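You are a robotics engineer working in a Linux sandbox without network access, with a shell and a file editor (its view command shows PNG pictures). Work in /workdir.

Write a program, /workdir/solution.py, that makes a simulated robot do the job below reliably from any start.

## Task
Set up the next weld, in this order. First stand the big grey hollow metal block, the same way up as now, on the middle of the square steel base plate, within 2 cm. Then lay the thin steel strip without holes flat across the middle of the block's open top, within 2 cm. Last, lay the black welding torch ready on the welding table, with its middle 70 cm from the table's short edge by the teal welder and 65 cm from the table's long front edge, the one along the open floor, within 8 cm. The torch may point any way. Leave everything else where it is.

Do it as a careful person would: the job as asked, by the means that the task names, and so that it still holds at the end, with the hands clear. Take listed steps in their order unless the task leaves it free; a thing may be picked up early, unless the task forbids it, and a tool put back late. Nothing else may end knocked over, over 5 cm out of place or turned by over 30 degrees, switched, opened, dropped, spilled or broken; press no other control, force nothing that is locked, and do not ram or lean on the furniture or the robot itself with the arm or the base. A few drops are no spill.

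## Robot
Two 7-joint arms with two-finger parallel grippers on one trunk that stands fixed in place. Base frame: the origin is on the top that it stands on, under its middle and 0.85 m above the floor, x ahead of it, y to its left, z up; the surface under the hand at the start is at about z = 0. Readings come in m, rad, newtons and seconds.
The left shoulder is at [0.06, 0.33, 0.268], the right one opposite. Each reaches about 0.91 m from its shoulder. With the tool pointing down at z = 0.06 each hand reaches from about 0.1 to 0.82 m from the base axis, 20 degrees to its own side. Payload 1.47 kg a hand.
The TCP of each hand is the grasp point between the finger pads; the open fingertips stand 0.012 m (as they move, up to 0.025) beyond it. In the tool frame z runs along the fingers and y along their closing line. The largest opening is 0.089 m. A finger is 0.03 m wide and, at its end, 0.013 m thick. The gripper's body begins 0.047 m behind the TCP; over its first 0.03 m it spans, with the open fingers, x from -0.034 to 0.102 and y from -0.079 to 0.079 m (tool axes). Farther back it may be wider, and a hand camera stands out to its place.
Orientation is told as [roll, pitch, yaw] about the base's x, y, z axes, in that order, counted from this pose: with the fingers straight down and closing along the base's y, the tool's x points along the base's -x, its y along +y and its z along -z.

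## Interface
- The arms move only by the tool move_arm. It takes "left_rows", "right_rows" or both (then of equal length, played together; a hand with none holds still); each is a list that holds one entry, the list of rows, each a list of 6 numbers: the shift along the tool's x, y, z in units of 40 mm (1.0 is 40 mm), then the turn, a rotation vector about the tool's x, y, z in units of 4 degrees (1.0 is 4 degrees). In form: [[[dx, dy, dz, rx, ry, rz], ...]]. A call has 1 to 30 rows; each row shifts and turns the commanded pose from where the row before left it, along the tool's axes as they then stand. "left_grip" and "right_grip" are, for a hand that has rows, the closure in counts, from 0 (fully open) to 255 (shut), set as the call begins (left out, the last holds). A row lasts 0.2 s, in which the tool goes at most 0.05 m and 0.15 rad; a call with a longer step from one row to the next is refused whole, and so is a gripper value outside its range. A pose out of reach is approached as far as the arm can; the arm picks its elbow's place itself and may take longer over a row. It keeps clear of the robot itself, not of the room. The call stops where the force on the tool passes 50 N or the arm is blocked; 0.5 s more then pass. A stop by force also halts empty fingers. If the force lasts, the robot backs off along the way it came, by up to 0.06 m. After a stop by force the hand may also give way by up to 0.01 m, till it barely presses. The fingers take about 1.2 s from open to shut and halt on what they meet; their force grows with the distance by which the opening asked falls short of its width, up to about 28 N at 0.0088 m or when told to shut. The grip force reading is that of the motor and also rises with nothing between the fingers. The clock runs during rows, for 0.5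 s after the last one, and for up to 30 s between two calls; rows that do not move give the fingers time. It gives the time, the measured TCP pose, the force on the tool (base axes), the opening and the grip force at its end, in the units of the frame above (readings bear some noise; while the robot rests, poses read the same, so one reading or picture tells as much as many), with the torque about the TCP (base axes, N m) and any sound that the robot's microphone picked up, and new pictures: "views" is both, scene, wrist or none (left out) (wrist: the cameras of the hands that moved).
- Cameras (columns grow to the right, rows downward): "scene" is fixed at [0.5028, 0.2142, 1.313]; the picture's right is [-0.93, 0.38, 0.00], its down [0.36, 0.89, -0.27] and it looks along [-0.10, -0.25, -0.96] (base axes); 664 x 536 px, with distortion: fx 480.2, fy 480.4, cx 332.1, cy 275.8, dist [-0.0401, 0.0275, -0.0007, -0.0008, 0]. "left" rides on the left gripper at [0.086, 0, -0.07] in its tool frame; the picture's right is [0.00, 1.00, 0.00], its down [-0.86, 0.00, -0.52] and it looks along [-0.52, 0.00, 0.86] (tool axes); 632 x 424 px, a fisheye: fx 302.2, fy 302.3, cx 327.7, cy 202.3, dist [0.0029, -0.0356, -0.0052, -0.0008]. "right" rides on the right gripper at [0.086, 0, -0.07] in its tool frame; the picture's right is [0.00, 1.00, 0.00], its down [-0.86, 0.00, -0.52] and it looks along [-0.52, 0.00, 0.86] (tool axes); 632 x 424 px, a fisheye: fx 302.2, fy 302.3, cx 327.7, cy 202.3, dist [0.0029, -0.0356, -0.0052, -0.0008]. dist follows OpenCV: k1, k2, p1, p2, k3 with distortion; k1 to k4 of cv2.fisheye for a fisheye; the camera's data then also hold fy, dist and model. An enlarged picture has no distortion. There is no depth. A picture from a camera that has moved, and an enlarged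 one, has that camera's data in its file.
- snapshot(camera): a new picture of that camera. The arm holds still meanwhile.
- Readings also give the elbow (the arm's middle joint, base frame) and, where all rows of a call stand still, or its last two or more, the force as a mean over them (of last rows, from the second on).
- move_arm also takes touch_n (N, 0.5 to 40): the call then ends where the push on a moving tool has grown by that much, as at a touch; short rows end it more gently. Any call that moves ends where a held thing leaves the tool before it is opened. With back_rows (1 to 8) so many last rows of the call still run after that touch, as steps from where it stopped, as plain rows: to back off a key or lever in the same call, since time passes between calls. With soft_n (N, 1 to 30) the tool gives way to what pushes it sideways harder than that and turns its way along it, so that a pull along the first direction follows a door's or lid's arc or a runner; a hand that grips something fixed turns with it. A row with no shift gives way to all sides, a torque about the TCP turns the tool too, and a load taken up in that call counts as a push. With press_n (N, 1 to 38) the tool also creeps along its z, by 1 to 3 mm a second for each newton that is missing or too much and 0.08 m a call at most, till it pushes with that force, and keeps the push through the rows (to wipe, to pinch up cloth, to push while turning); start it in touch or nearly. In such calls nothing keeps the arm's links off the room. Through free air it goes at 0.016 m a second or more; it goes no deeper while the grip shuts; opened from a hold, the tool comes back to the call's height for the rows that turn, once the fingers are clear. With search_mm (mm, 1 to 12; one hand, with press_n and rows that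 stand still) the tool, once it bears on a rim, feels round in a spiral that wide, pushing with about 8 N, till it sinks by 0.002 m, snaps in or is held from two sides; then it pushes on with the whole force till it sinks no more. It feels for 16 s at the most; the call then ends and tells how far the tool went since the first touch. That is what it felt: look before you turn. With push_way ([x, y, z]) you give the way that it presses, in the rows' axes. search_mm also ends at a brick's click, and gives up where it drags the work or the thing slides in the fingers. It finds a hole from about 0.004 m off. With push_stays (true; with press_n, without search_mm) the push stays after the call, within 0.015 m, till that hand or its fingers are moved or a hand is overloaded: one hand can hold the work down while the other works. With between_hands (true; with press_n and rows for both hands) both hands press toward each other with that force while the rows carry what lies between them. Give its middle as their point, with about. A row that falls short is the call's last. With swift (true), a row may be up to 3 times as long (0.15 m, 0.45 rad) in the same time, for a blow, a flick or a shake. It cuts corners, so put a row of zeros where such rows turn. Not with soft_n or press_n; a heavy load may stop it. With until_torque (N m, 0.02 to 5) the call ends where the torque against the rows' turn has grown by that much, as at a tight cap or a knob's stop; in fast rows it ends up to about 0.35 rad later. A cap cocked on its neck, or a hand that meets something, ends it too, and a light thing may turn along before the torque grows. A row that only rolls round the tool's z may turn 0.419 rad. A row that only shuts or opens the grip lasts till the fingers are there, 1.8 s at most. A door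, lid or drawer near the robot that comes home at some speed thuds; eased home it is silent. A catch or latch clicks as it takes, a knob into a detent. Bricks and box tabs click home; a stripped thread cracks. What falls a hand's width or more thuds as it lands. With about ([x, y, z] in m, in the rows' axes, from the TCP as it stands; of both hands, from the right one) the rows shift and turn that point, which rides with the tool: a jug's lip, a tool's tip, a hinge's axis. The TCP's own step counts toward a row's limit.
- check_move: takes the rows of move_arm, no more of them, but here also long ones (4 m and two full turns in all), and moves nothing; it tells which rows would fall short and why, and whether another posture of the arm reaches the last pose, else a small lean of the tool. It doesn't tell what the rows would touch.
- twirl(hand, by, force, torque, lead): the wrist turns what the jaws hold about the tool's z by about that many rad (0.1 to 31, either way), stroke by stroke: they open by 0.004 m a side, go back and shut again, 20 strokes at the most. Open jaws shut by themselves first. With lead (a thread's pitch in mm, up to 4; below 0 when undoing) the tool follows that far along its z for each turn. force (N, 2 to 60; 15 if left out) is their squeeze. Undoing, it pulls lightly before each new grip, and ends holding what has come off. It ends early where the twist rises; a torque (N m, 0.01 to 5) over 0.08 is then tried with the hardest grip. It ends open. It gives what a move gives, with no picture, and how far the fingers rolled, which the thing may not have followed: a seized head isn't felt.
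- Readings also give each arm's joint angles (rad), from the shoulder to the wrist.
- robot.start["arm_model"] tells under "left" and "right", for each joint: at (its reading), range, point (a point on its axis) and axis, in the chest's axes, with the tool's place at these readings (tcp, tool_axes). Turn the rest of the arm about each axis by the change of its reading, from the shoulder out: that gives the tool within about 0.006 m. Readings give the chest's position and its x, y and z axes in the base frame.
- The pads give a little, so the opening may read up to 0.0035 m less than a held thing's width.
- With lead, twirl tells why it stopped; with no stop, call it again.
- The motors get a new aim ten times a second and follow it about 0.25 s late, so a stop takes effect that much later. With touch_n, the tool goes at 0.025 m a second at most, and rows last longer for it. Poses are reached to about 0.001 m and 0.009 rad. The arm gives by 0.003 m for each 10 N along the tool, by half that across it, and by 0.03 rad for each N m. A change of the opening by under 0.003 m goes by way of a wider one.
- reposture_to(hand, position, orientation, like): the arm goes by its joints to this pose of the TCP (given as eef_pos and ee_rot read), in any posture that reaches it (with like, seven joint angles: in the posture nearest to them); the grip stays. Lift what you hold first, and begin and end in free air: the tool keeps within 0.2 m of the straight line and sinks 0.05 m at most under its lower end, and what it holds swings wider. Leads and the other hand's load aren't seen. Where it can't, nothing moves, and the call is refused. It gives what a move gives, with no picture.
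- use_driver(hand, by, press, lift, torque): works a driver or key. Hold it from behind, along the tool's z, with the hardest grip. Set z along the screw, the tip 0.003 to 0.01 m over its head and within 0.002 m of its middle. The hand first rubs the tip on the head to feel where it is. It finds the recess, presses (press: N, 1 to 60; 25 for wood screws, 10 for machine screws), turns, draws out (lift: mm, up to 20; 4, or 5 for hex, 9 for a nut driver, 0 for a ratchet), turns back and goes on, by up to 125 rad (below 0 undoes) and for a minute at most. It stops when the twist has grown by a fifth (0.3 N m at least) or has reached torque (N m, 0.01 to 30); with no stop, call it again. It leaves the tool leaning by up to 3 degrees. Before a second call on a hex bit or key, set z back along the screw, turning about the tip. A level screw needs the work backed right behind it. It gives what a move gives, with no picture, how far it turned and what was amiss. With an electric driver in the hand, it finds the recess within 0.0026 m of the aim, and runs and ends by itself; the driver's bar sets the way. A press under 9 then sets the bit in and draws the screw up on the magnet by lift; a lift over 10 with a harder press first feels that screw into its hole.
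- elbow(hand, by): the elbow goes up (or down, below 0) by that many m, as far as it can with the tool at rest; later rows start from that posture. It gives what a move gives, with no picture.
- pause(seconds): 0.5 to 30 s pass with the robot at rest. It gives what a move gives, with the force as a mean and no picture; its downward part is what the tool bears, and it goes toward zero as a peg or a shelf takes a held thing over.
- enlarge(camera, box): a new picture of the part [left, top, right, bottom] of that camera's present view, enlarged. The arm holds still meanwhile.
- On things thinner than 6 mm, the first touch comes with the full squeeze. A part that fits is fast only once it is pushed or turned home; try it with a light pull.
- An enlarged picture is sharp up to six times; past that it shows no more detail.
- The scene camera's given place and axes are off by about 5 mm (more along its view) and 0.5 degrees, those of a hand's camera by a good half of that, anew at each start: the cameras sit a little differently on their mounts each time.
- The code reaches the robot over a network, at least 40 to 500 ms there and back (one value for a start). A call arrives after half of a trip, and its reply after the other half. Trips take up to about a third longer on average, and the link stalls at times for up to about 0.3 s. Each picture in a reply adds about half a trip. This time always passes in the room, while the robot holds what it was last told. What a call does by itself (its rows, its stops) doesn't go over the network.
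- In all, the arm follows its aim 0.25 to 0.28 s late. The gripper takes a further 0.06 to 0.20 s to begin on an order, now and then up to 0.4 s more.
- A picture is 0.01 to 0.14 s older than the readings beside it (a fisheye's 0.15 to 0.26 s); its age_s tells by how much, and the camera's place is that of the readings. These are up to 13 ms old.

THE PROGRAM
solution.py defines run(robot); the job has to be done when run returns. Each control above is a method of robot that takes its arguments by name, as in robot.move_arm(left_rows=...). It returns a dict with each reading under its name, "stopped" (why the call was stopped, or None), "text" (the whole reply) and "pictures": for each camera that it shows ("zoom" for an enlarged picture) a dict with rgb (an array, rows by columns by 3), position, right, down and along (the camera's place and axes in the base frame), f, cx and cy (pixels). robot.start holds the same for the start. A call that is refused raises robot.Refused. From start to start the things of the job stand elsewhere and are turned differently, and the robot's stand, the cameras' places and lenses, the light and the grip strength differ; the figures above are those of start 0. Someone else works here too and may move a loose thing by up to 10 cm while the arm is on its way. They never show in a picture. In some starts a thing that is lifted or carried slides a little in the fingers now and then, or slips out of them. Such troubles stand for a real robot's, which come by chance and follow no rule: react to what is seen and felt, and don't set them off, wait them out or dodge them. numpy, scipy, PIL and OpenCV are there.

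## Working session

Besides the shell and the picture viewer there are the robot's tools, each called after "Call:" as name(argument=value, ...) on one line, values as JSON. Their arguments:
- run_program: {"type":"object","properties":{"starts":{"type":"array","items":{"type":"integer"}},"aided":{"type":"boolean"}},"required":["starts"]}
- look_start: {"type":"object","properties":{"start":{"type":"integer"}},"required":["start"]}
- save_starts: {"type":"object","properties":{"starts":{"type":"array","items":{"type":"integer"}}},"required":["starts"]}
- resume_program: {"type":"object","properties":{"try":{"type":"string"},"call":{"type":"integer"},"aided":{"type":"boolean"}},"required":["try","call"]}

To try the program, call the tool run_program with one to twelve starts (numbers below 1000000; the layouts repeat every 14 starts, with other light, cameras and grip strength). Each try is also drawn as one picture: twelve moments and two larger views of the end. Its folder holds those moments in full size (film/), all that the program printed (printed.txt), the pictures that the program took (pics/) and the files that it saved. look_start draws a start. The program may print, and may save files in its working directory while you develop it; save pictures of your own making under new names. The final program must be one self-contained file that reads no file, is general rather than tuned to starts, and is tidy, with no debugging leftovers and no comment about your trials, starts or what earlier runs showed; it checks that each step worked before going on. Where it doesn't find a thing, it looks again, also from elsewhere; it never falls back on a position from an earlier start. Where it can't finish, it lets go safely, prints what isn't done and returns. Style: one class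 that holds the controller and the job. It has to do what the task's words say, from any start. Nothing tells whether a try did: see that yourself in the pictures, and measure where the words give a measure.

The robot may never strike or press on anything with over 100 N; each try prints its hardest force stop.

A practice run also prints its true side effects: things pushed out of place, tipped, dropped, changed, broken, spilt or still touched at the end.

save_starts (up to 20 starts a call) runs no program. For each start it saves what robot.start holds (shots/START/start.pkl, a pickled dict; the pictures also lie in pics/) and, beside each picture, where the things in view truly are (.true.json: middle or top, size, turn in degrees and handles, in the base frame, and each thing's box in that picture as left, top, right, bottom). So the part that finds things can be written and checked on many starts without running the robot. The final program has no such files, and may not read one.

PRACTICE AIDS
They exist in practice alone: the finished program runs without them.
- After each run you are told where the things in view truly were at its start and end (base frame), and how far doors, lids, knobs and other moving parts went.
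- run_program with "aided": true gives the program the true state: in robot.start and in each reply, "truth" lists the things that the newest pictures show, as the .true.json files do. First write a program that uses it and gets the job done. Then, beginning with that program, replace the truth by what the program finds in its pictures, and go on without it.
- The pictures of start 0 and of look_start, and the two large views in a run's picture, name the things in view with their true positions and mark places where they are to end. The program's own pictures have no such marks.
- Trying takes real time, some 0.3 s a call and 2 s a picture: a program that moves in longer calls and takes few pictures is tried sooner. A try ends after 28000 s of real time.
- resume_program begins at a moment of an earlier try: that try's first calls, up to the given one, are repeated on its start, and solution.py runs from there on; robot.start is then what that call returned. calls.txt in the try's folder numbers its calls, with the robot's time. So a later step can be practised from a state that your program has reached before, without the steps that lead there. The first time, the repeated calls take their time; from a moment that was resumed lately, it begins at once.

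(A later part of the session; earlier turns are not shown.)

View /workdir/v/sc0.png

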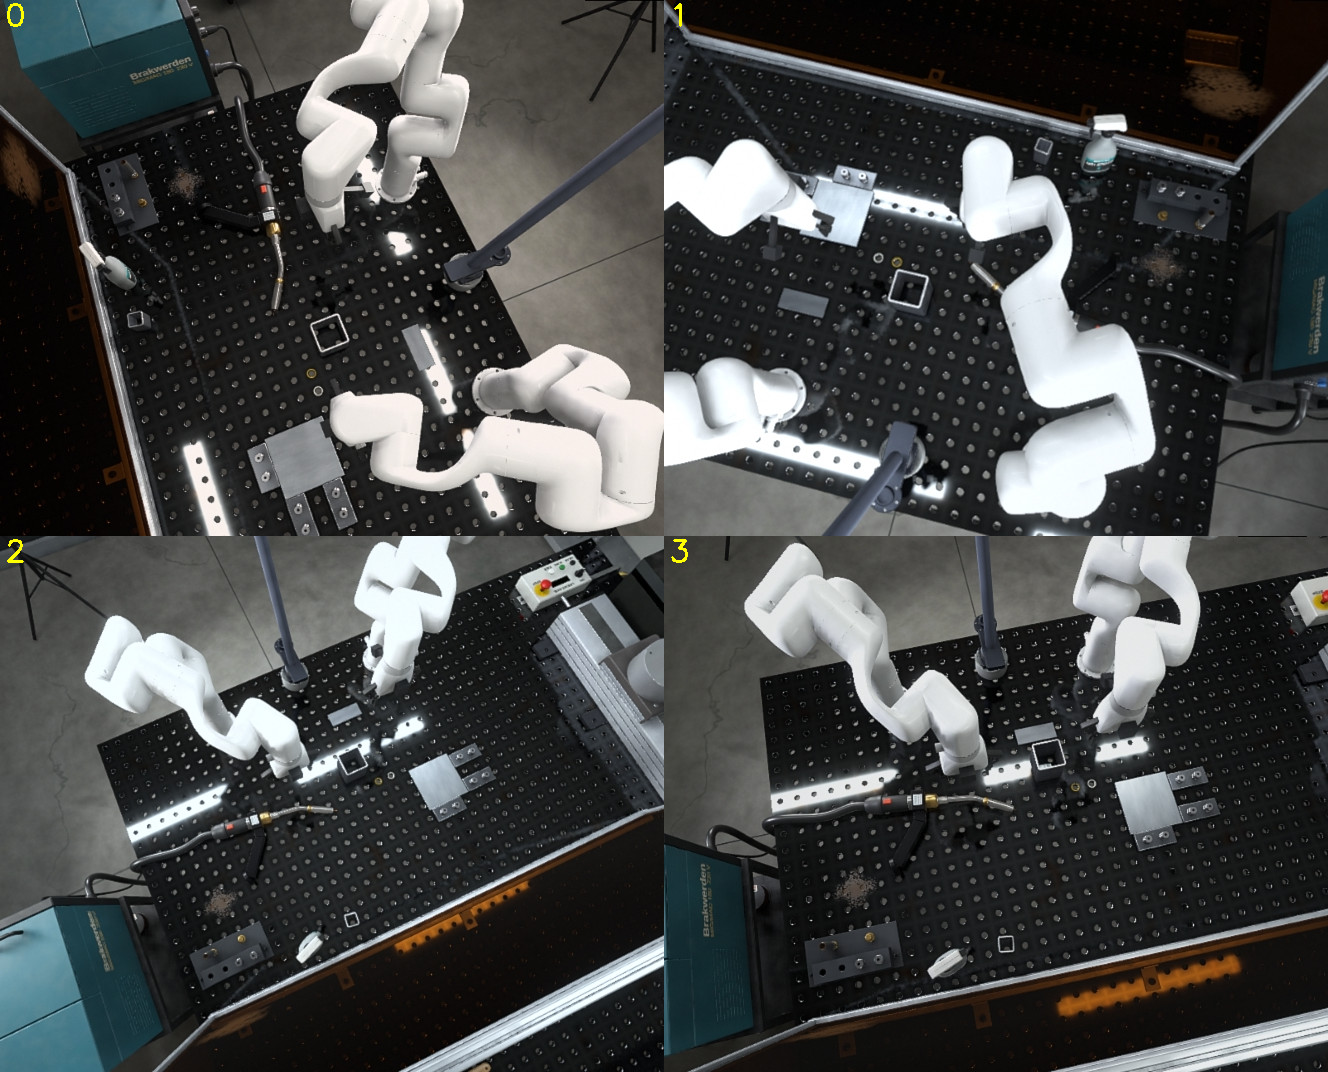

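View /workdir/v/sc1.png

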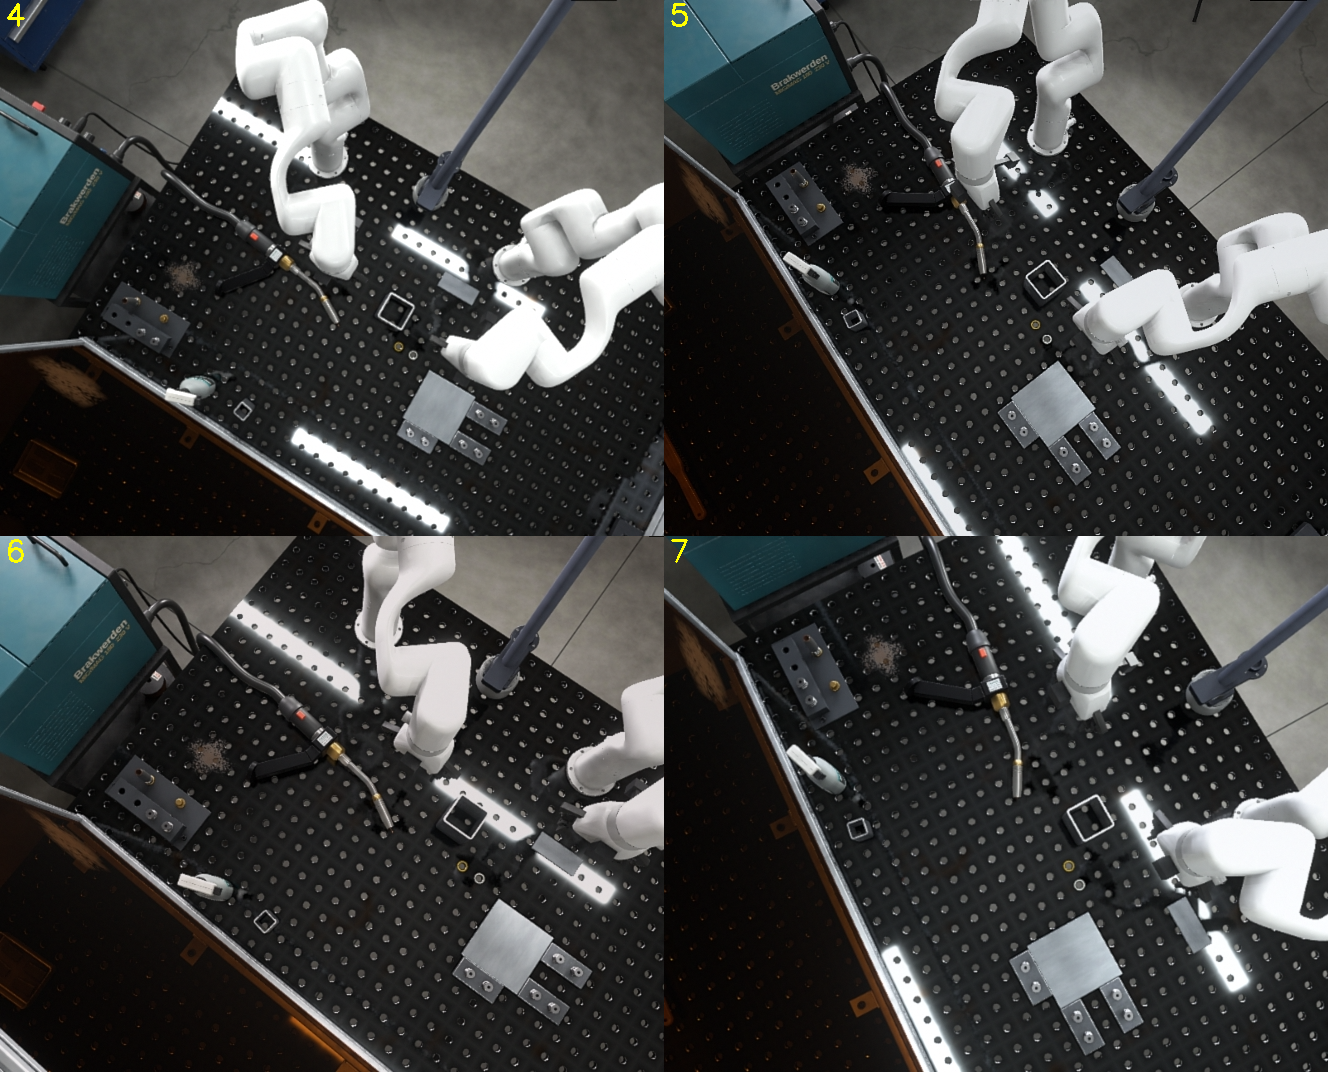

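View /workdir/v/sc2.png

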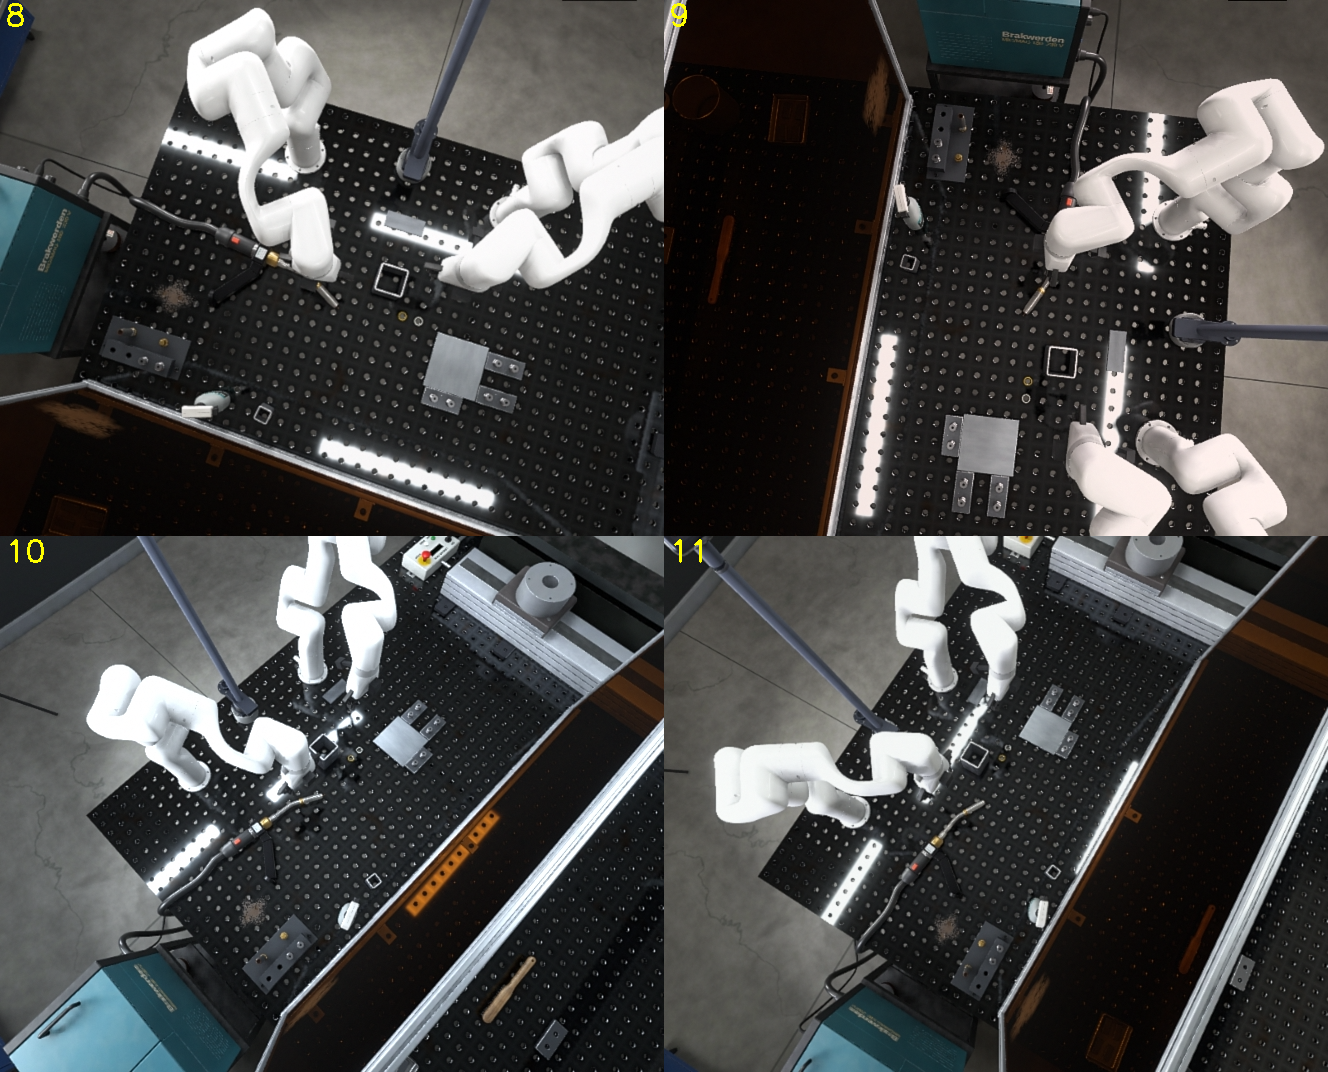

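View /workdir/v/sc3.png

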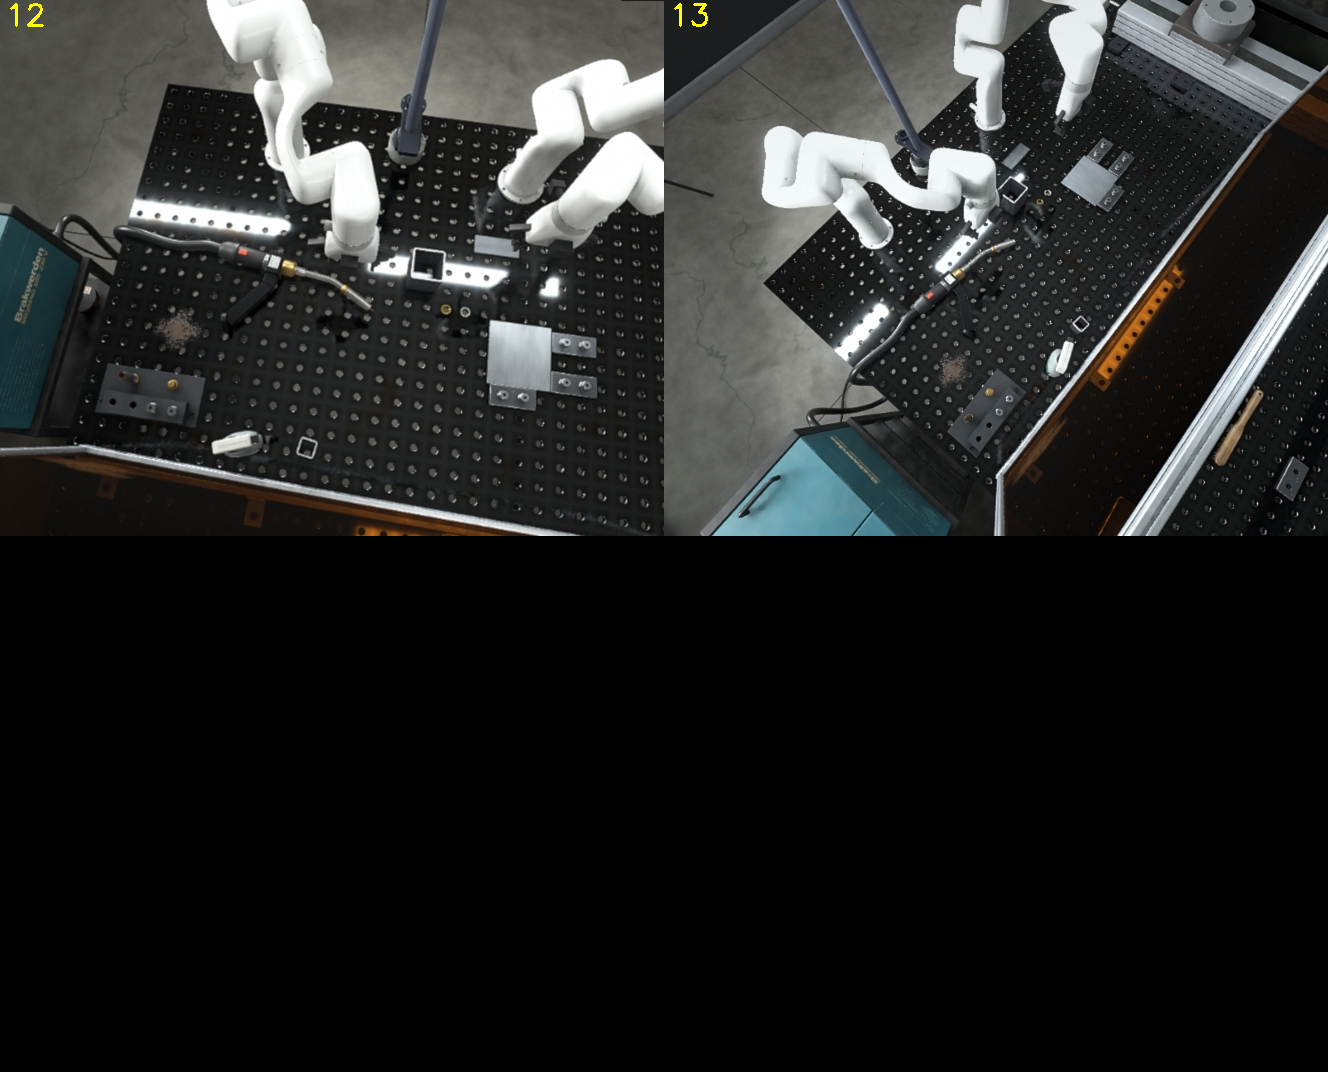

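```bash
cd /workdir; cat > dev/base.py <<'E'
import numpy as np, cv2, pickle, time
from scipy.spatial.transform import Rotation as Rot
np.set_printoptions(precision=4,suppress=True,linewidth=200)
R0=np.diag([-1.,1,-1])
def ori(yaw=0,pitch=0,roll=0): return Rot.from_euler('xyz',[roll,pitch,yaw]).as_matrix()@R0
class B:
    def __init__(s,robot):
        s.r=robot; s.s=dict(robot.start); s.n=0
    def pose(s,h):
        return np.array(s.s[h+'_eef_pos']),Rot.from_euler('xyz',s.s[h+'_ee_rot']).as_matrix()@R0
    def rows(s,h,p1,R1,step=0.04,turn=0.12,n=None):
        p0,Ra=s.pose(h); p1=np.array(p1,float)
        rv=Rot.from_matrix(Ra.T@R1).as_rotvec()
        n=n or max(1,int(np.ceil(max(np.linalg.norm(p1-p0)/step,np.linalg.norm(rv)/turn))))
        out=[]
        for i in range(n):
            R=Ra@Rot.from_rotvec(rv*i/n).as_matrix()
            out.append([*(R.T@(p1-p0)/n/0.04),*(np.degrees(rv)/n/4)])
        return [[float(v) for v in r] for r in out]
    def go(s,h,p,R,step=0.04,grip=None,views=None,still=0,**kw):
        rows=s.rows(h,p,R,step)+[[0.]*6]*still
        while rows:
            a={h+'_rows':[rows[:30]]}; rows=rows[30:]
            if grip is not None: a[h+'_grip']=grip
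            if views and not rows: a['views']=views
            r=s.r.move_arm(**a,**kw); s.s.update(r)
            if r['stopped']: break
        s.log(h,p); return r
    def log(s,h,p=None):
        r=s.s
        print(f"t={r['t']:.1f}",h,'want',None if p is None else np.array(p),'at',r[h+'_eef_pos'],r[h+'_ee_rot'],'F',r[h+'_contact_force'],'T',r[h+'_torque'],'w',r[h+'_gripper_width'],r[h+'_grasp_force'],'q',r[h+'_joint angles'],r['stopped'])
    def save(s,name,r):
        pickle.dump({'r':r,'state':{k:v for k,v in s.s.items() if k!='pictures'}},open(name+'.pkl','wb'))
    def truth(s,name):
        for t in s.s['truth']['things'] if isinstance(s.s['truth'],dict) else s.s['truth']:
            if t['name']==name: return t
E
cat dev/base.py > solution.py; cat >> solution.py <<'E'
def run(robot):
    b=B(robot)
    print(robot.start['truth'])
    print([a for a in dir(robot) if not a.startswith('_')])
    r=robot.enlarge(camera='scene',box=[180,90,380,320]); print(r['text']); print({k:v for k,v in r['pictures']['zoom'].items() if k!='rgb'},r['pictures']['zoom']['rgb'].shape,list(r)); b.save('z0',r)
    r=robot.enlarge(camera='scene',box=[280,300,400,410]); b.save('z1',r)
    r=robot.enlarge(camera='scene',box=[235,400,375,536]); b.save('z2',r)
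    r=b.go('right',[0.47,-0.36,0.22],ori(),views='wrist',still=2); print(r['text']); b.save('w0',r)
    r=b.go('right',[0.42,-0.5,0.3],ori(-np.pi/2),views='wrist',still=2); b.save('w1',r)
    r=b.go('left',[0.42,0.03,0.2],ori(),views='both',still=2); b.save('w2',r)
    r=robot.enlarge(camera='left',box=[200,50,460,300]); b.save('z3',r);print({k:v for k,v in r['pictures']['zoom'].items() if k!='rgb'},r['pictures']['zoom']['rgb'].shape)
    r=b.go('left',[0.3,0.16,0.2],ori(),views='wrist',still=2); b.save('w3',r)
    r=b.go('left',[0.58,0.29,0.22],ori(),views='wrist',still=2); b.save('w4',r)
    r=robot.snapshot(camera='scene'); print(r['text'],list(r))
    r=robot.check_move(left_rows=[[[-10,0,0,0,0,0]]]); print(r)
    r=robot.check_move(left_rows=[[[1,0,0,0,0,0]]]); print(r)
E
```

```text
(no output)
```

Call:
run_program(starts=[0], aided=true)

```text
start 0: the program ran to its end; ended at 17 s after 12 calls; force stops 0; side effects: none; picture: runs/002_start0/film.png
truly, at the start (base frame, m): hollow metal block middle [0.42, 0.03, 0.048], turned -90.0 degrees; base plate top top [0.594, 0.292, 0.008], turned -90.0 degrees; steel test strip middle [0.203, 0.144, 0.003], turned -90.0 degrees; welding torch middle [0.549, -0.333, 0.027], turned -30.0 degrees; welding table tool side top [0.57, -0.39, 0.0], turned -90.0 degrees; steel base plate middle [0.594, 0.292, 0.004], turned -90.0 degrees; knurled fixture pin middle [0.55, 0.4, 0.009], turned -19.0 degrees; flat fixture stop middle [0.55, 0.427, 0.006], turned -90.0 degrees; knurled fixture pin middle [0.55, 0.45, 0.009], turned -90.0 degrees; knurled fixture pin middle [0.7, 0.25, 0.009], turned 55.0 degrees; knurled fixture pin middle [0.7, 0.3, 0.009], turned -16.0 degrees; knurled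 fixture pin middle [0.65, 0.4, 0.009], turned 18.0 degrees; flat fixture stop middle [0.7, 0.277, 0.006], turned -90.0 degrees; gas nozzle middle [0.513, -0.128, 0.027], turned -30.0 degrees; flat fixture stop middle [0.65, 0.427, 0.006], turned -90.0 degrees; knurled fixture pin middle [0.65, 0.45, 0.009], turned -53.0 degrees
truly, at the end (base frame, m): hollow metal block middle [0.42, 0.03, 0.048], turned -90.0 degrees; base plate top top [0.594, 0.292, 0.008], turned -90.0 degrees; steel test strip middle [0.203, 0.144, 0.003], turned -90.0 degrees; welding torch middle [0.549, -0.333, 0.027], turned -30.0 degrees; welding table tool side top [0.57, -0.39, 0.0], turned -90.0 degrees; steel base plate middle [0.594, 0.292, 0.004], turned -90.0 degrees; knurled fixture pin middle [0.55, 0.4, 0.009], turned -19.0 degrees; knurled fixture pin middle [0.7, 0.3, 0.009], turned -16.0 degrees; knurled fixture pin middle [0.7, 0.25, 0.009], turned 55.0 degrees; knurled fixture pin middle [0.65, 0.4, 0.009], turned 18.0 degrees; flat fixture stop middle [0.7, 0.277, 0.006], turned -90.0 degrees; torch trigger middle [0.439, -0.435, 0.053], slid to -0.0 (shut 0.0, open 0.003); flat fixture stop middle [0.55, 0.427, 0.006], turned -90.0 degrees; knurled fixture pin middle [0.55, 0.45, 0.009], turned -90.0 degrees; flat fixture stop middle [0.65, 0.427, 0.006], turned -90.0 degrees; knurled fixture pin middle [0.65, 0.45, 0.009], turned -53.0 degrees
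truly, parts that move: torch trigger slides from 0 (shut) to 3 (open) mm: -0 at the start, -0 to -0 on the way, -0 at the end
 [0.023, 0.023, 0.048], 'yaw': -53.0, 'tilt': 0, 'foot_top_z': [-0.015, 0.033]}], 'pictures': {}}
{'stopped': None, 'text': 'every row is in reach', 'every row is in reach': '', 'truth': [{'name': 'hollow metal block', 'centre': [0.42, 0.03, 0.048], 'size': [0.08, 0.08, 0.096], 'yaw': -90.0, 'tilt': 0, 'foot_top_z': [0.0, 0.097]}, {'name': 'base plate top', 'top': [0.594, 0.292, 0.008], 'size': [0.14, 0.14], 'yaw': -90.0}, {'name': 'steel test strip', 'centre': [0.203, 0.144, 0.003], 'size': [0.12, 0.05, 0.006], 'yaw': -90.0, 'tilt': 0, 'foot_top_z': [0.0, 0.006]}, {'name': 'welding torch', 'centre': [0.549, -0.333, 0.027], 'size': [0.289, 0.054, 0.422], 'yaw': -30.0, 'tilt': 90, 'foot_top_z': [0.0, 0.054]}, {'name': 'welding table tool side', 'top': [0.57, -0.39, 0.0], 'size': [0.72, 0.74], 'yaw': -90.0}, {'name': 'steel base plate', 'centre': [0.594, 0.292, 0.004], 'size': [0.157, 0.16, 0.008], 'yaw': -90.0, 'tilt': 0, 'foot_top_z': [0.0, 0.008]}, {'name': 'knurled fixture pin', 'centre': [0.55, 0.4, 0.009], 'size': [0.023, 0.023, 0.048], 'yaw': -19.0, 'tilt': 0, 'foot_top_z': [-0.015, 0.033]}, {'name': 'knurled fixture pin', 'centre': [0.7, 0.3, 0.009], 'size': [0.023, 0.023, 0.048], 'yaw': -16.0, 'tilt': 0, 'foot_top_z': [-0.015, 0.033]}, {'name': 'knurled fixture pin', 'centre': [0.7, 0.25, 0.009], 'size': [0.023, 0.023, 0.048], 'yaw': 55.0, 'tilt': 0, 'foot_top_z': [-0.015, 0.033]}, {'name': 'knurled fixture pin', 'centre': [0.65, 0.4, 0.009], 'size': [0.023, 0.023, 0.048], 'yaw': 18.0, 'tilt': 0, 'foot_top_z': [-0.015, 0.033]}, {'name': 'flat fixture stop', 'centre': [0.7, 0.277, 0.006], 'size': [0.112, 0.05, 0.012], 'yaw': -90.0, 'tilt':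 0, 'foot_top_z': [0.0, 0.012]}, {'name': 'torch trigger', 'centre': [0.439, -0.435, 0.053], 'handles': [[0.439, -0.435, 0.057]], 'moves': 'slides', 'axis': [0.0, 0.0, -1.0], 'now': -0.0, 'shut_open': [0.0, 0.003]}, {'name': 'flat fixture stop', 'centre': [0.55, 0.427, 0.006], 'size': [0.112, 0.05, 0.012], 'yaw': -90.0, 'tilt': 0, 'foot_top_z': [0.0, 0.012]}, {'name': 'knurled fixture pin', 'centre': [0.55, 0.45, 0.009], 'size': [0.023, 0.023, 0.048], 'yaw': -90.0, 'tilt': 0, 'foot_top_z': [-0.015, 0.033]}, {'name': 'flat fixture stop', 'centre': [0.65, 0.427, 0.006], 'size': [0.112, 0.05, 0.012], 'yaw': -90.0, 'tilt': 0, 'foot_top_z': [0.0, 0.012]}, {'name': 'knurled fixture pin', 'centre': [0.65, 0.45, 0.009], 'size': [0.023, 0.023, 0.048], 'yaw': -53.0, 'tilt': 0, 'foot_top_z': [-0.015, 0.033]}], 'pictures': {}}
```

```bash
cd /workdir; ls -R runs/002_start0; cut -c1-700 runs/002_start0/printed.txt; cat runs/002_start0/calls.txt | cut -c1-200
```

```text
runs/002_start0:
calls.txt
film
film.png
pics
printed.txt
solution.py
w0.pkl
w1.pkl
w2.pkl
w3.pkl
w4.pkl
z0.pkl
z1.pkl
z2.pkl
z3.pkl

runs/002_start0/film:
00_0s.png
01_0s.png
02_8s.png
03_8s.png
04_10s.png
05_10s.png
06_16s.png
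07_16s.png
08_16s.png
09_16s.png
10_17s.png
11_17s.png

runs/002_start0/pics:
000_left.json
000_left.png
000_right.json
000_right.png
000_scene.json
000_scene.png
001_zoom.json
001_zoom.png
002_zoom.json
002_zoom.png
003_zoom.json
003_zoom.png
004_right.json
004_right.png
005_right.json
005_right.png
007_left.json
007_left.png
007_scene.json
007_scene.png
008_zoom.json
008_zoom.png
009_left.json
009_left.png
010_left.json
010_left.png
012_scene.json
012_scene.png
[{'name': 'hollow metal block', 'centre': [0.42, 0.03, 0.048], 'size': [0.08, 0.08, 0.096], 'yaw': -90.0, 'tilt': 0, 'foot_top_z': [0.0, 0.097]}, {'name': 'base plate top', 'top': [0.594, 0.292, 0.008], 'size': [0.14, 0.14], 'yaw': -90.0}, {'name': 'steel test strip', 'centre': [0.203, 0.144, 0.003], 'size': [0.12, 0.05, 0.006], 'yaw': -90.0, 'tilt': 0, 'foot_top_z': [0.0, 0.006]}, {'name': 'welding torch', 'centre': [0.549, -0.333, 0.027], 'size': [0.289, 0.054, 0.422], 'yaw': -30.0, 'tilt': 90, 'foot_top_z': [0.0, 0.054]}, {'name': 'welding table tool side', 'top': [0.57, -0.39, 0.0], 'size': [0.72, 0.74], 'yaw': -90.0}, {'name': 'steel base plate', 'centre': [0.594, 0.292, 0.004], 'size':
['Refused', 'start']
2.32 times; it has an f, cx and cy of its own
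{'position': array([0.5028, 0.2142, 1.313 ]), 'right': array([-0.9268,  0.3757,  0.    ]), 'down': array([ 0.3619,  0.8928, -0.2683]), 'along': array([-0.1008, -0.2486, -0.9633]), 'f': 1112.9, 'cx': 453.4, 'cy': 433.3, 'age_s': 0.035} (536, 664, 3) ['stopped', 'text', '2.32 times; it has an f, cx and cy of its own', 'truth', 'pictures']
t=3.6 right want [ 0.47 -0.36  0.22] at [0.4689, -0.3603, 0.2201] [0.0, 0.0, 0.0] F [-0.4, -0.5, 0.2] T [0.01, 0.0, -0.02] w 0.0891 0.0 q [0.981, -0.347, -0.969, 2.255, -0.318, 1.11, -2.955] None
t: 3.6
left_eef_pos: [0.4642, 0.2404, 0.239]
left_ee_rot: [0.0, 0.0, 0.0]
left_contact_force: [0.3, 0.0, -0.9]
left_mean force: [-0.22, -0.45, -0.07]
left_torque: [0.01, 0.0, 0.01]
left_gripper_width: 0.089
left_grasp_force: 0.1
left_joint angles: [1.417, -0.435, -1.061, 2.197, -0.405, 1.197, -2.588]
left_elbow: [0.0893, 0.4345, 0.5471]
right_eef_pos: [0.4689, -0.3603, 0.2201]
right_ee_rot: [0.0, 0.0, 0.0]
right_contact_force: [-0.4, -0.5, 0.2]
right_mean force: [0.34, -0.32, -0.07]
right_torque: [0.01, 0.0, -0.02]
right_gripper_width: 0.0891
right_grasp_force: 0.0
right_joint angles: [0.981, -0.347, -0.969, 2.255, -0.318, 1.11, -2.955]
right_elbow: [0.0589, -0.4168, 0.5572]
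right joints allow a turn about the tool's z of: [6.283, -0.698]
chest position: [0.0001, 0.0, 0.2682]
chest axes: [[1.0, 0.0, 0.0], [0.0, 1.0, 0.0], [0.0, 0.0, 1.0]]
t=7.7 right want [ 0.42 -0.5   0.3 ] at [0.4207, -0.4999, 0.2997] [0.0, 0.002, -1.574] F [0.3, -0.6, 0.5] T [0.02, -0.01, 0.02] w 0.0891 0.1 q [0.489, -0.407, -0.782, 2.105, -0.288, 1.342, -1.751] None
t=10.2 left want [0.42 0.03 0.2 ] at [0.4194, 0.0289, 0.1986] [0.0, 0.0, 0.0] F [-0.5, -0.3, 0.8] T [0.01, -0.02, 0.02] w 0.089 0.0 q [1.669, 0.051, -0.984, 2.096, 0.049, 1.019, -2.482] None
{'position': array([0.3336, 0.0294, 0.2688]), 'right': array([-0.0005,  1.    ,  0.0003]), 'down': array([0.856 , 0.0001, 0.5169]), 'along': array([ 0.5169,  0.0005, -0.856 ]), 'f': 618.5, 'cx': 309.3, 'cy': 390.0, 'age_s': 0.175} (632, 632, 3)
t=13.0 left want [0.3  0.16 0.2 ] at [0.3008, 0.16, 0.2009] [0.0, -0.002, 0.0] F [-0.1, 0.4, 0.0] T [0.01, 0.01, 0.0] w 0.089 0.1 q [1.407, -0.775, -0.691, 2.627, -0.499, 1.208, -2.079] None
t=15.9 left want [0.58 0.29 0.22] at [0.5804, 0.2903, 0.2206] [0.0, 0.0, 0.0] F [-0.7, -0.9, 0.3] T [-0.01, 0.03, 0.02] w 0.089 0.0 q [2.105, -0.529, -1.805, 1.815, -0.546, 1.243, -2.684] None
taken ['stopped', 'text', 'taken', 'truth', 'pictures']
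{'stopped': None, 'text': 'left hand would fall short: row 1 (row 1: joint 1 at its end (1 is at the shoulder); short by 0.227 m and 0.0 rad; no clear posture reaches the last pose from here)', 'left hand would fall short': 'row 1 (row 1: joint 1 at its end (1 is at the shoulder); short by 0.227 m and 0.0 rad; no clear posture reaches the last pose from here)', 'truth': [{'name': 'hollow metal block', 'centre': [0.42, 0.03, 0.048], 'size': [0.08, 0.08, 0.096], 'yaw': -90.0, 'tilt': 0, 'foot_top_z': [0.0, 0.097]}, {'name': 'base plate top', 'top': [0.594, 0.292, 0.008], 'size': [0.14, 0.14], 'yaw': -90.0}, {'name': 'steel test strip', 'centre': [0.203, 0.144, 0.003], 'size': [0.12, 0.05, 0.00
{'stopped': None, 'text': 'every row is in reach', 'every row is in reach': '', 'truth': [{'name': 'hollow metal block', 'centre': [0.42, 0.03, 0.048], 'size': [0.08, 0.08, 0.096], 'yaw': -90.0, 'tilt': 0, 'foot_top_z': [0.0, 0.097]}, {'name': 'base plate top', 'top': [0.594, 0.292, 0.008], 'size': [0.14, 0.14], 'yaw': -90.0}, {'name': 'steel test strip', 'centre': [0.203, 0.144, 0.003], 'size': [0.12, 0.05, 0.006], 'yaw': -90.0, 'tilt': 0, 'foot_top_z': [0.0, 0.006]}, {'name': 'welding torch', 'centre': [0.549, -0.333, 0.027], 'size': [0.289, 0.054, 0.422], 'yaw': -30.0, 'tilt': 90, 'foot_top_z': [0.0, 0.054]}, {'name': 'welding table tool side', 'top': [0.57, -0.39, 0.0], 'size': [0.72, 0.
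1 0.2 s enlarge
2 0.6 s enlarge
3 1.0 s enlarge
4 3.6 s move_arm
5 7.7 s move_arm
6 10.2 s move_arm
7 10.7 s enlarge
8 13.0 s move_arm
9 15.9 s move_arm
10 16.3 s snapshot
11 16.7 s check_move
12 16.9 s check_move
```

View /workdir/runs/002_start0/film.png

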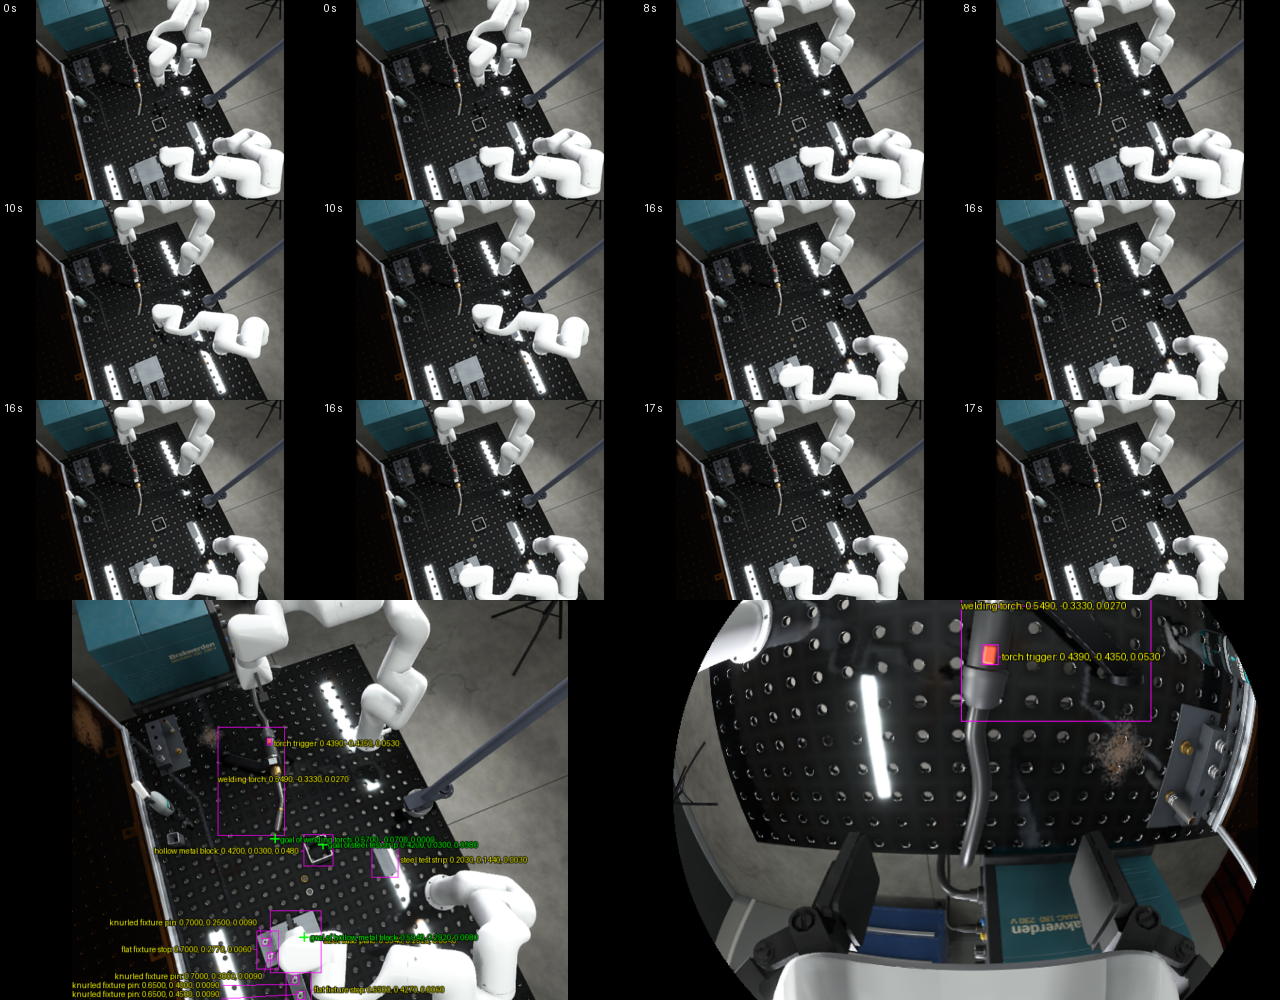

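```bash
cd /workdir; cat > dev/mont.py <<'E'
import sys,cv2,numpy as np
def mont(ims,out,cols=2,gamma=1):
    h=max(i.shape[0] for i in ims); w=max(i.shape[1] for i in ims)
    rows=(len(ims)+cols-1)//cols
    M=np.zeros((rows*h,cols*w,3),np.uint8)
    for k,i in enumerate(ims):
        if i.ndim==2: i=cv2.cvtColor(i,cv2.COLOR_GRAY2BGR)
        M[k//cols*h:k//cols*h+i.shape[0],k%cols*w:k%cols*w+i.shape[1]]=i
    if gamma!=1: M=(255*(M/255.)**gamma).astype(np.uint8)
    cv2.imwrite(out,M)
if __name__=='__main__':
    ims=[]
    for f in sys.argv[4:]:
        im=cv2.imread(f); cv2.putText(im,f[-30:],(3,14),0,.5,(0,255,255),1); ims.append(im)
    mont(ims,sys.argv[1],int(sys.argv[2]),float(sys.argv[3]))
E
P=runs/002_start0/pics; python dev/mont.py v/m.png 2 0.7 $P/00[1238]_zoom.png;  python dev/mont.py v/m2.png 2 0.7 $P/004_right.png $P/005_right.png $P/007_left.png $P/009_left.png $P/010_left.png
```

```text
(no output)
```

View /workdir/v/m.png

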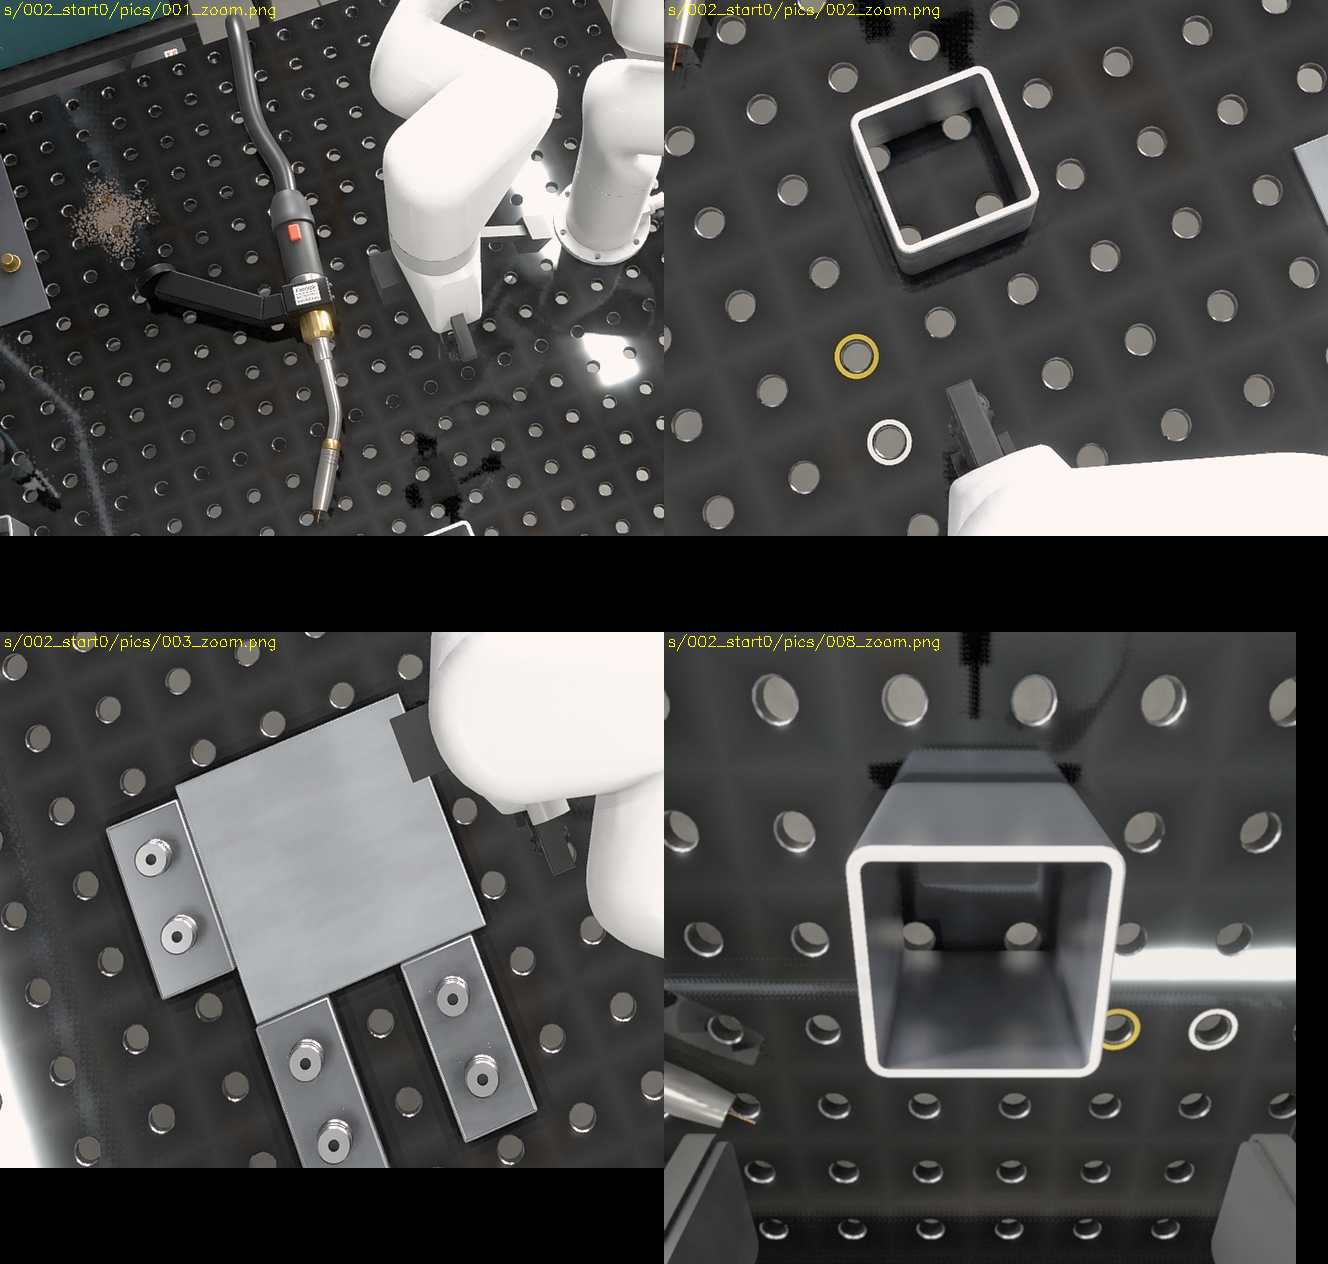

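View /workdir/v/m2.png

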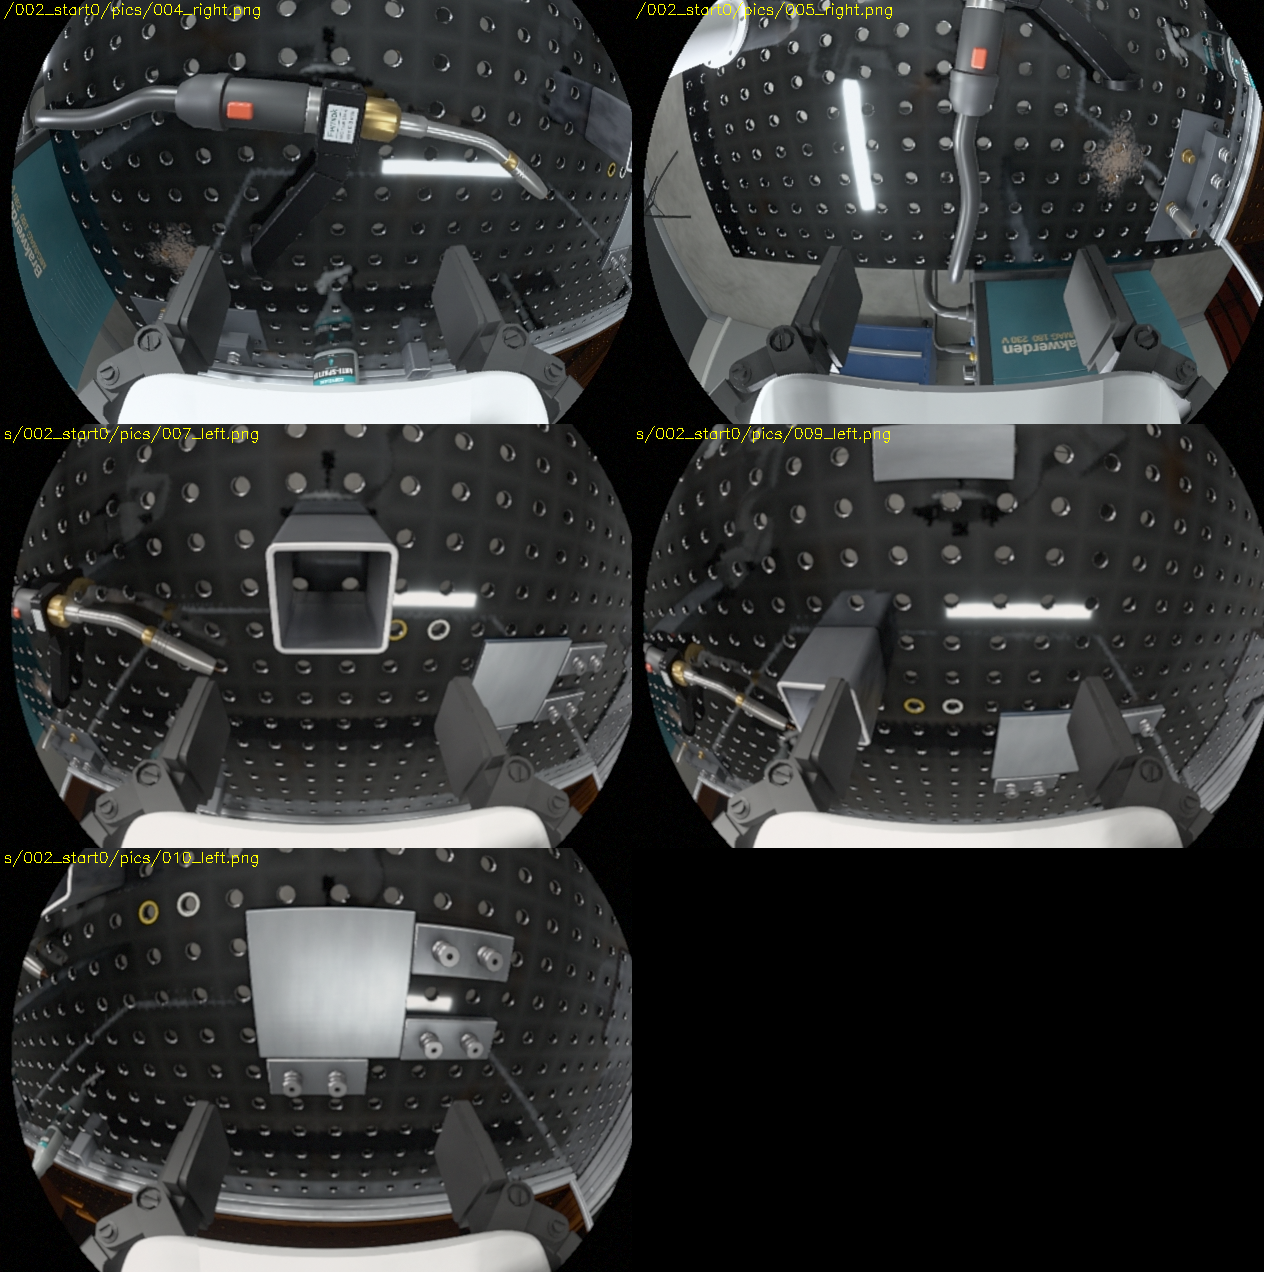

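```bash
cd /workdir; cat dev/base.py > solution.py; cat >> solution.py <<'E'
def run(robot):
    b=B(robot); Z=[[0.]*6]
    def grip(h,g,n=1,views=None):
        a={h+'_rows':[Z*n],h+'_grip':g}
        if views: a['views']=views
        r=robot.move_arm(**a); b.s.update(r); b.log(h); return r
    def tr(n): print('   truth',b.truth(n))
    h='left'
    # fingertip length against opening
    b.go(h,[0.33,0.3,0.05],ori())
    for g in (0,40,70,100,120,160,255):
        grip(h,g,6)
        r=b.go(h,[0.33,0.3,0.0],ori(),step=0.002,touch_n=3); print('TOUCH',g,b.s[h+'_gripper_width'],b.s[h+'_eef_pos'][2],b.s[h+'_contact_force'])
        b.go(h,[0.33,0.3,0.036],ori())
    grip(h,0,6)
    b.go(h,[0.33,0.3,0.2],ori())
    b.go(h,[0.42,0.03,0.16],ori(),still=2)
    b.save('b0',b.go(h,[0.42,0.03,0.12],ori(),still=2,views='wrist'))
    b.go(h,[0.42,0.03,0.065],ori(),touch_n=5)
    b.save('b1',grip(h,255,6,'wrist'))
    r=b.go(h,[0.42,0.03,0.11],ori(),step=0.015,still=3,views='both');print(r['text']);b.save('b2',r); tr('hollow metal block')
    r=b.go(h,[0.594,0.292,0.11],ori(),step=0.025,still=3,views='both');b.save('b3',r); tr('hollow metal block')
    b.go(h,[0.594,0.292,0.085],ori(),step=0.015)
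    r=b.go(h,[0.594,0.292,0.06],ori(),step=0.002,touch_n=6);tr('hollow metal block')
    grip(h,0,6)
    b.save('b4',b.go(h,[0.594,0.292,0.2],ori(),step=0.03,still=2,views='both'));tr('hollow metal block')
    R=ori(np.pi/2)
    b.save('s0',b.go(h,[0.203,0.144,0.15],R,still=2,views='both',grip=70))
    b.go(h,[0.203,0.144,0.04],R)
    b.go(h,[0.203,0.144,0.01],R,step=0.002,touch_n=3)
    p,_=b.pose(h)
    b.go(h,p+[0,0,0.003],R)
    b.save('s1',grip(h,255,6,'wrist'))
    r=b.go(h,[0.203,0.144,0.16],R,step=0.025,still=3,views='both');b.save('s2',r);print(r['text']); tr('steel test strip')
    r=b.go(h,[0.594,0.292,0.16],R,step=0.025,still=3,views='both');b.save('s3',r); tr('steel test strip')
    b.go(h,[0.594,0.292,0.14],R)
    b.go(h,[0.594,0.292,0.11],R,step=0.002,touch_n=3); tr('steel test strip')
    grip(h,60,6)
    b.save('s4',b.go(h,[0.594,0.292,0.22],R,step=0.03,still=2,views='both'));tr('steel test strip')
    b.go(h,[0.35,0.45,0.3],ori())
    h='right'; R=ori(np.radians(-98))
    g=np.array([0.439,-0.435,0.027])+0.042*np.array([np.cos(np.radians(82)),np.sin(np.radians(82)),0])
    b.go(h,g+[0,0,0.2],ori(-0.8))
    b.save('t0',b.go(h,g+[0,0,0.12],R,views='both',still=2))
    b.go(h,g+[0,0,0.05],R)
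    b.go(h,g,R,touch_n=5)
    b.save('t1',grip(h,255,6,'wrist'))
    r=b.go(h,g+[0,0,0.04],R,step=0.01,still=3,views='both');b.save('t2',r);print(r['text']); tr('welding torch')
    g2=g+[0.021,0.263,0]
    r=b.go(h,(g+g2)/2+[0,0,0.04],R,step=0.02,still=3,views='both');b.save('t3',r); tr('welding torch')
    r=b.go(h,g2+[0,0,0.04],R,step=0.02,still=3,views='both');b.save('t4',r); tr('welding torch')
    b.go(h,g2,R,step=0.004); tr('welding torch')
    grip(h,0,6)
    b.save('t5',b.go(h,g2+[0,0,0.2],R,views='both',still=2)); tr('welding torch')
E
```

```text
(no output)
```

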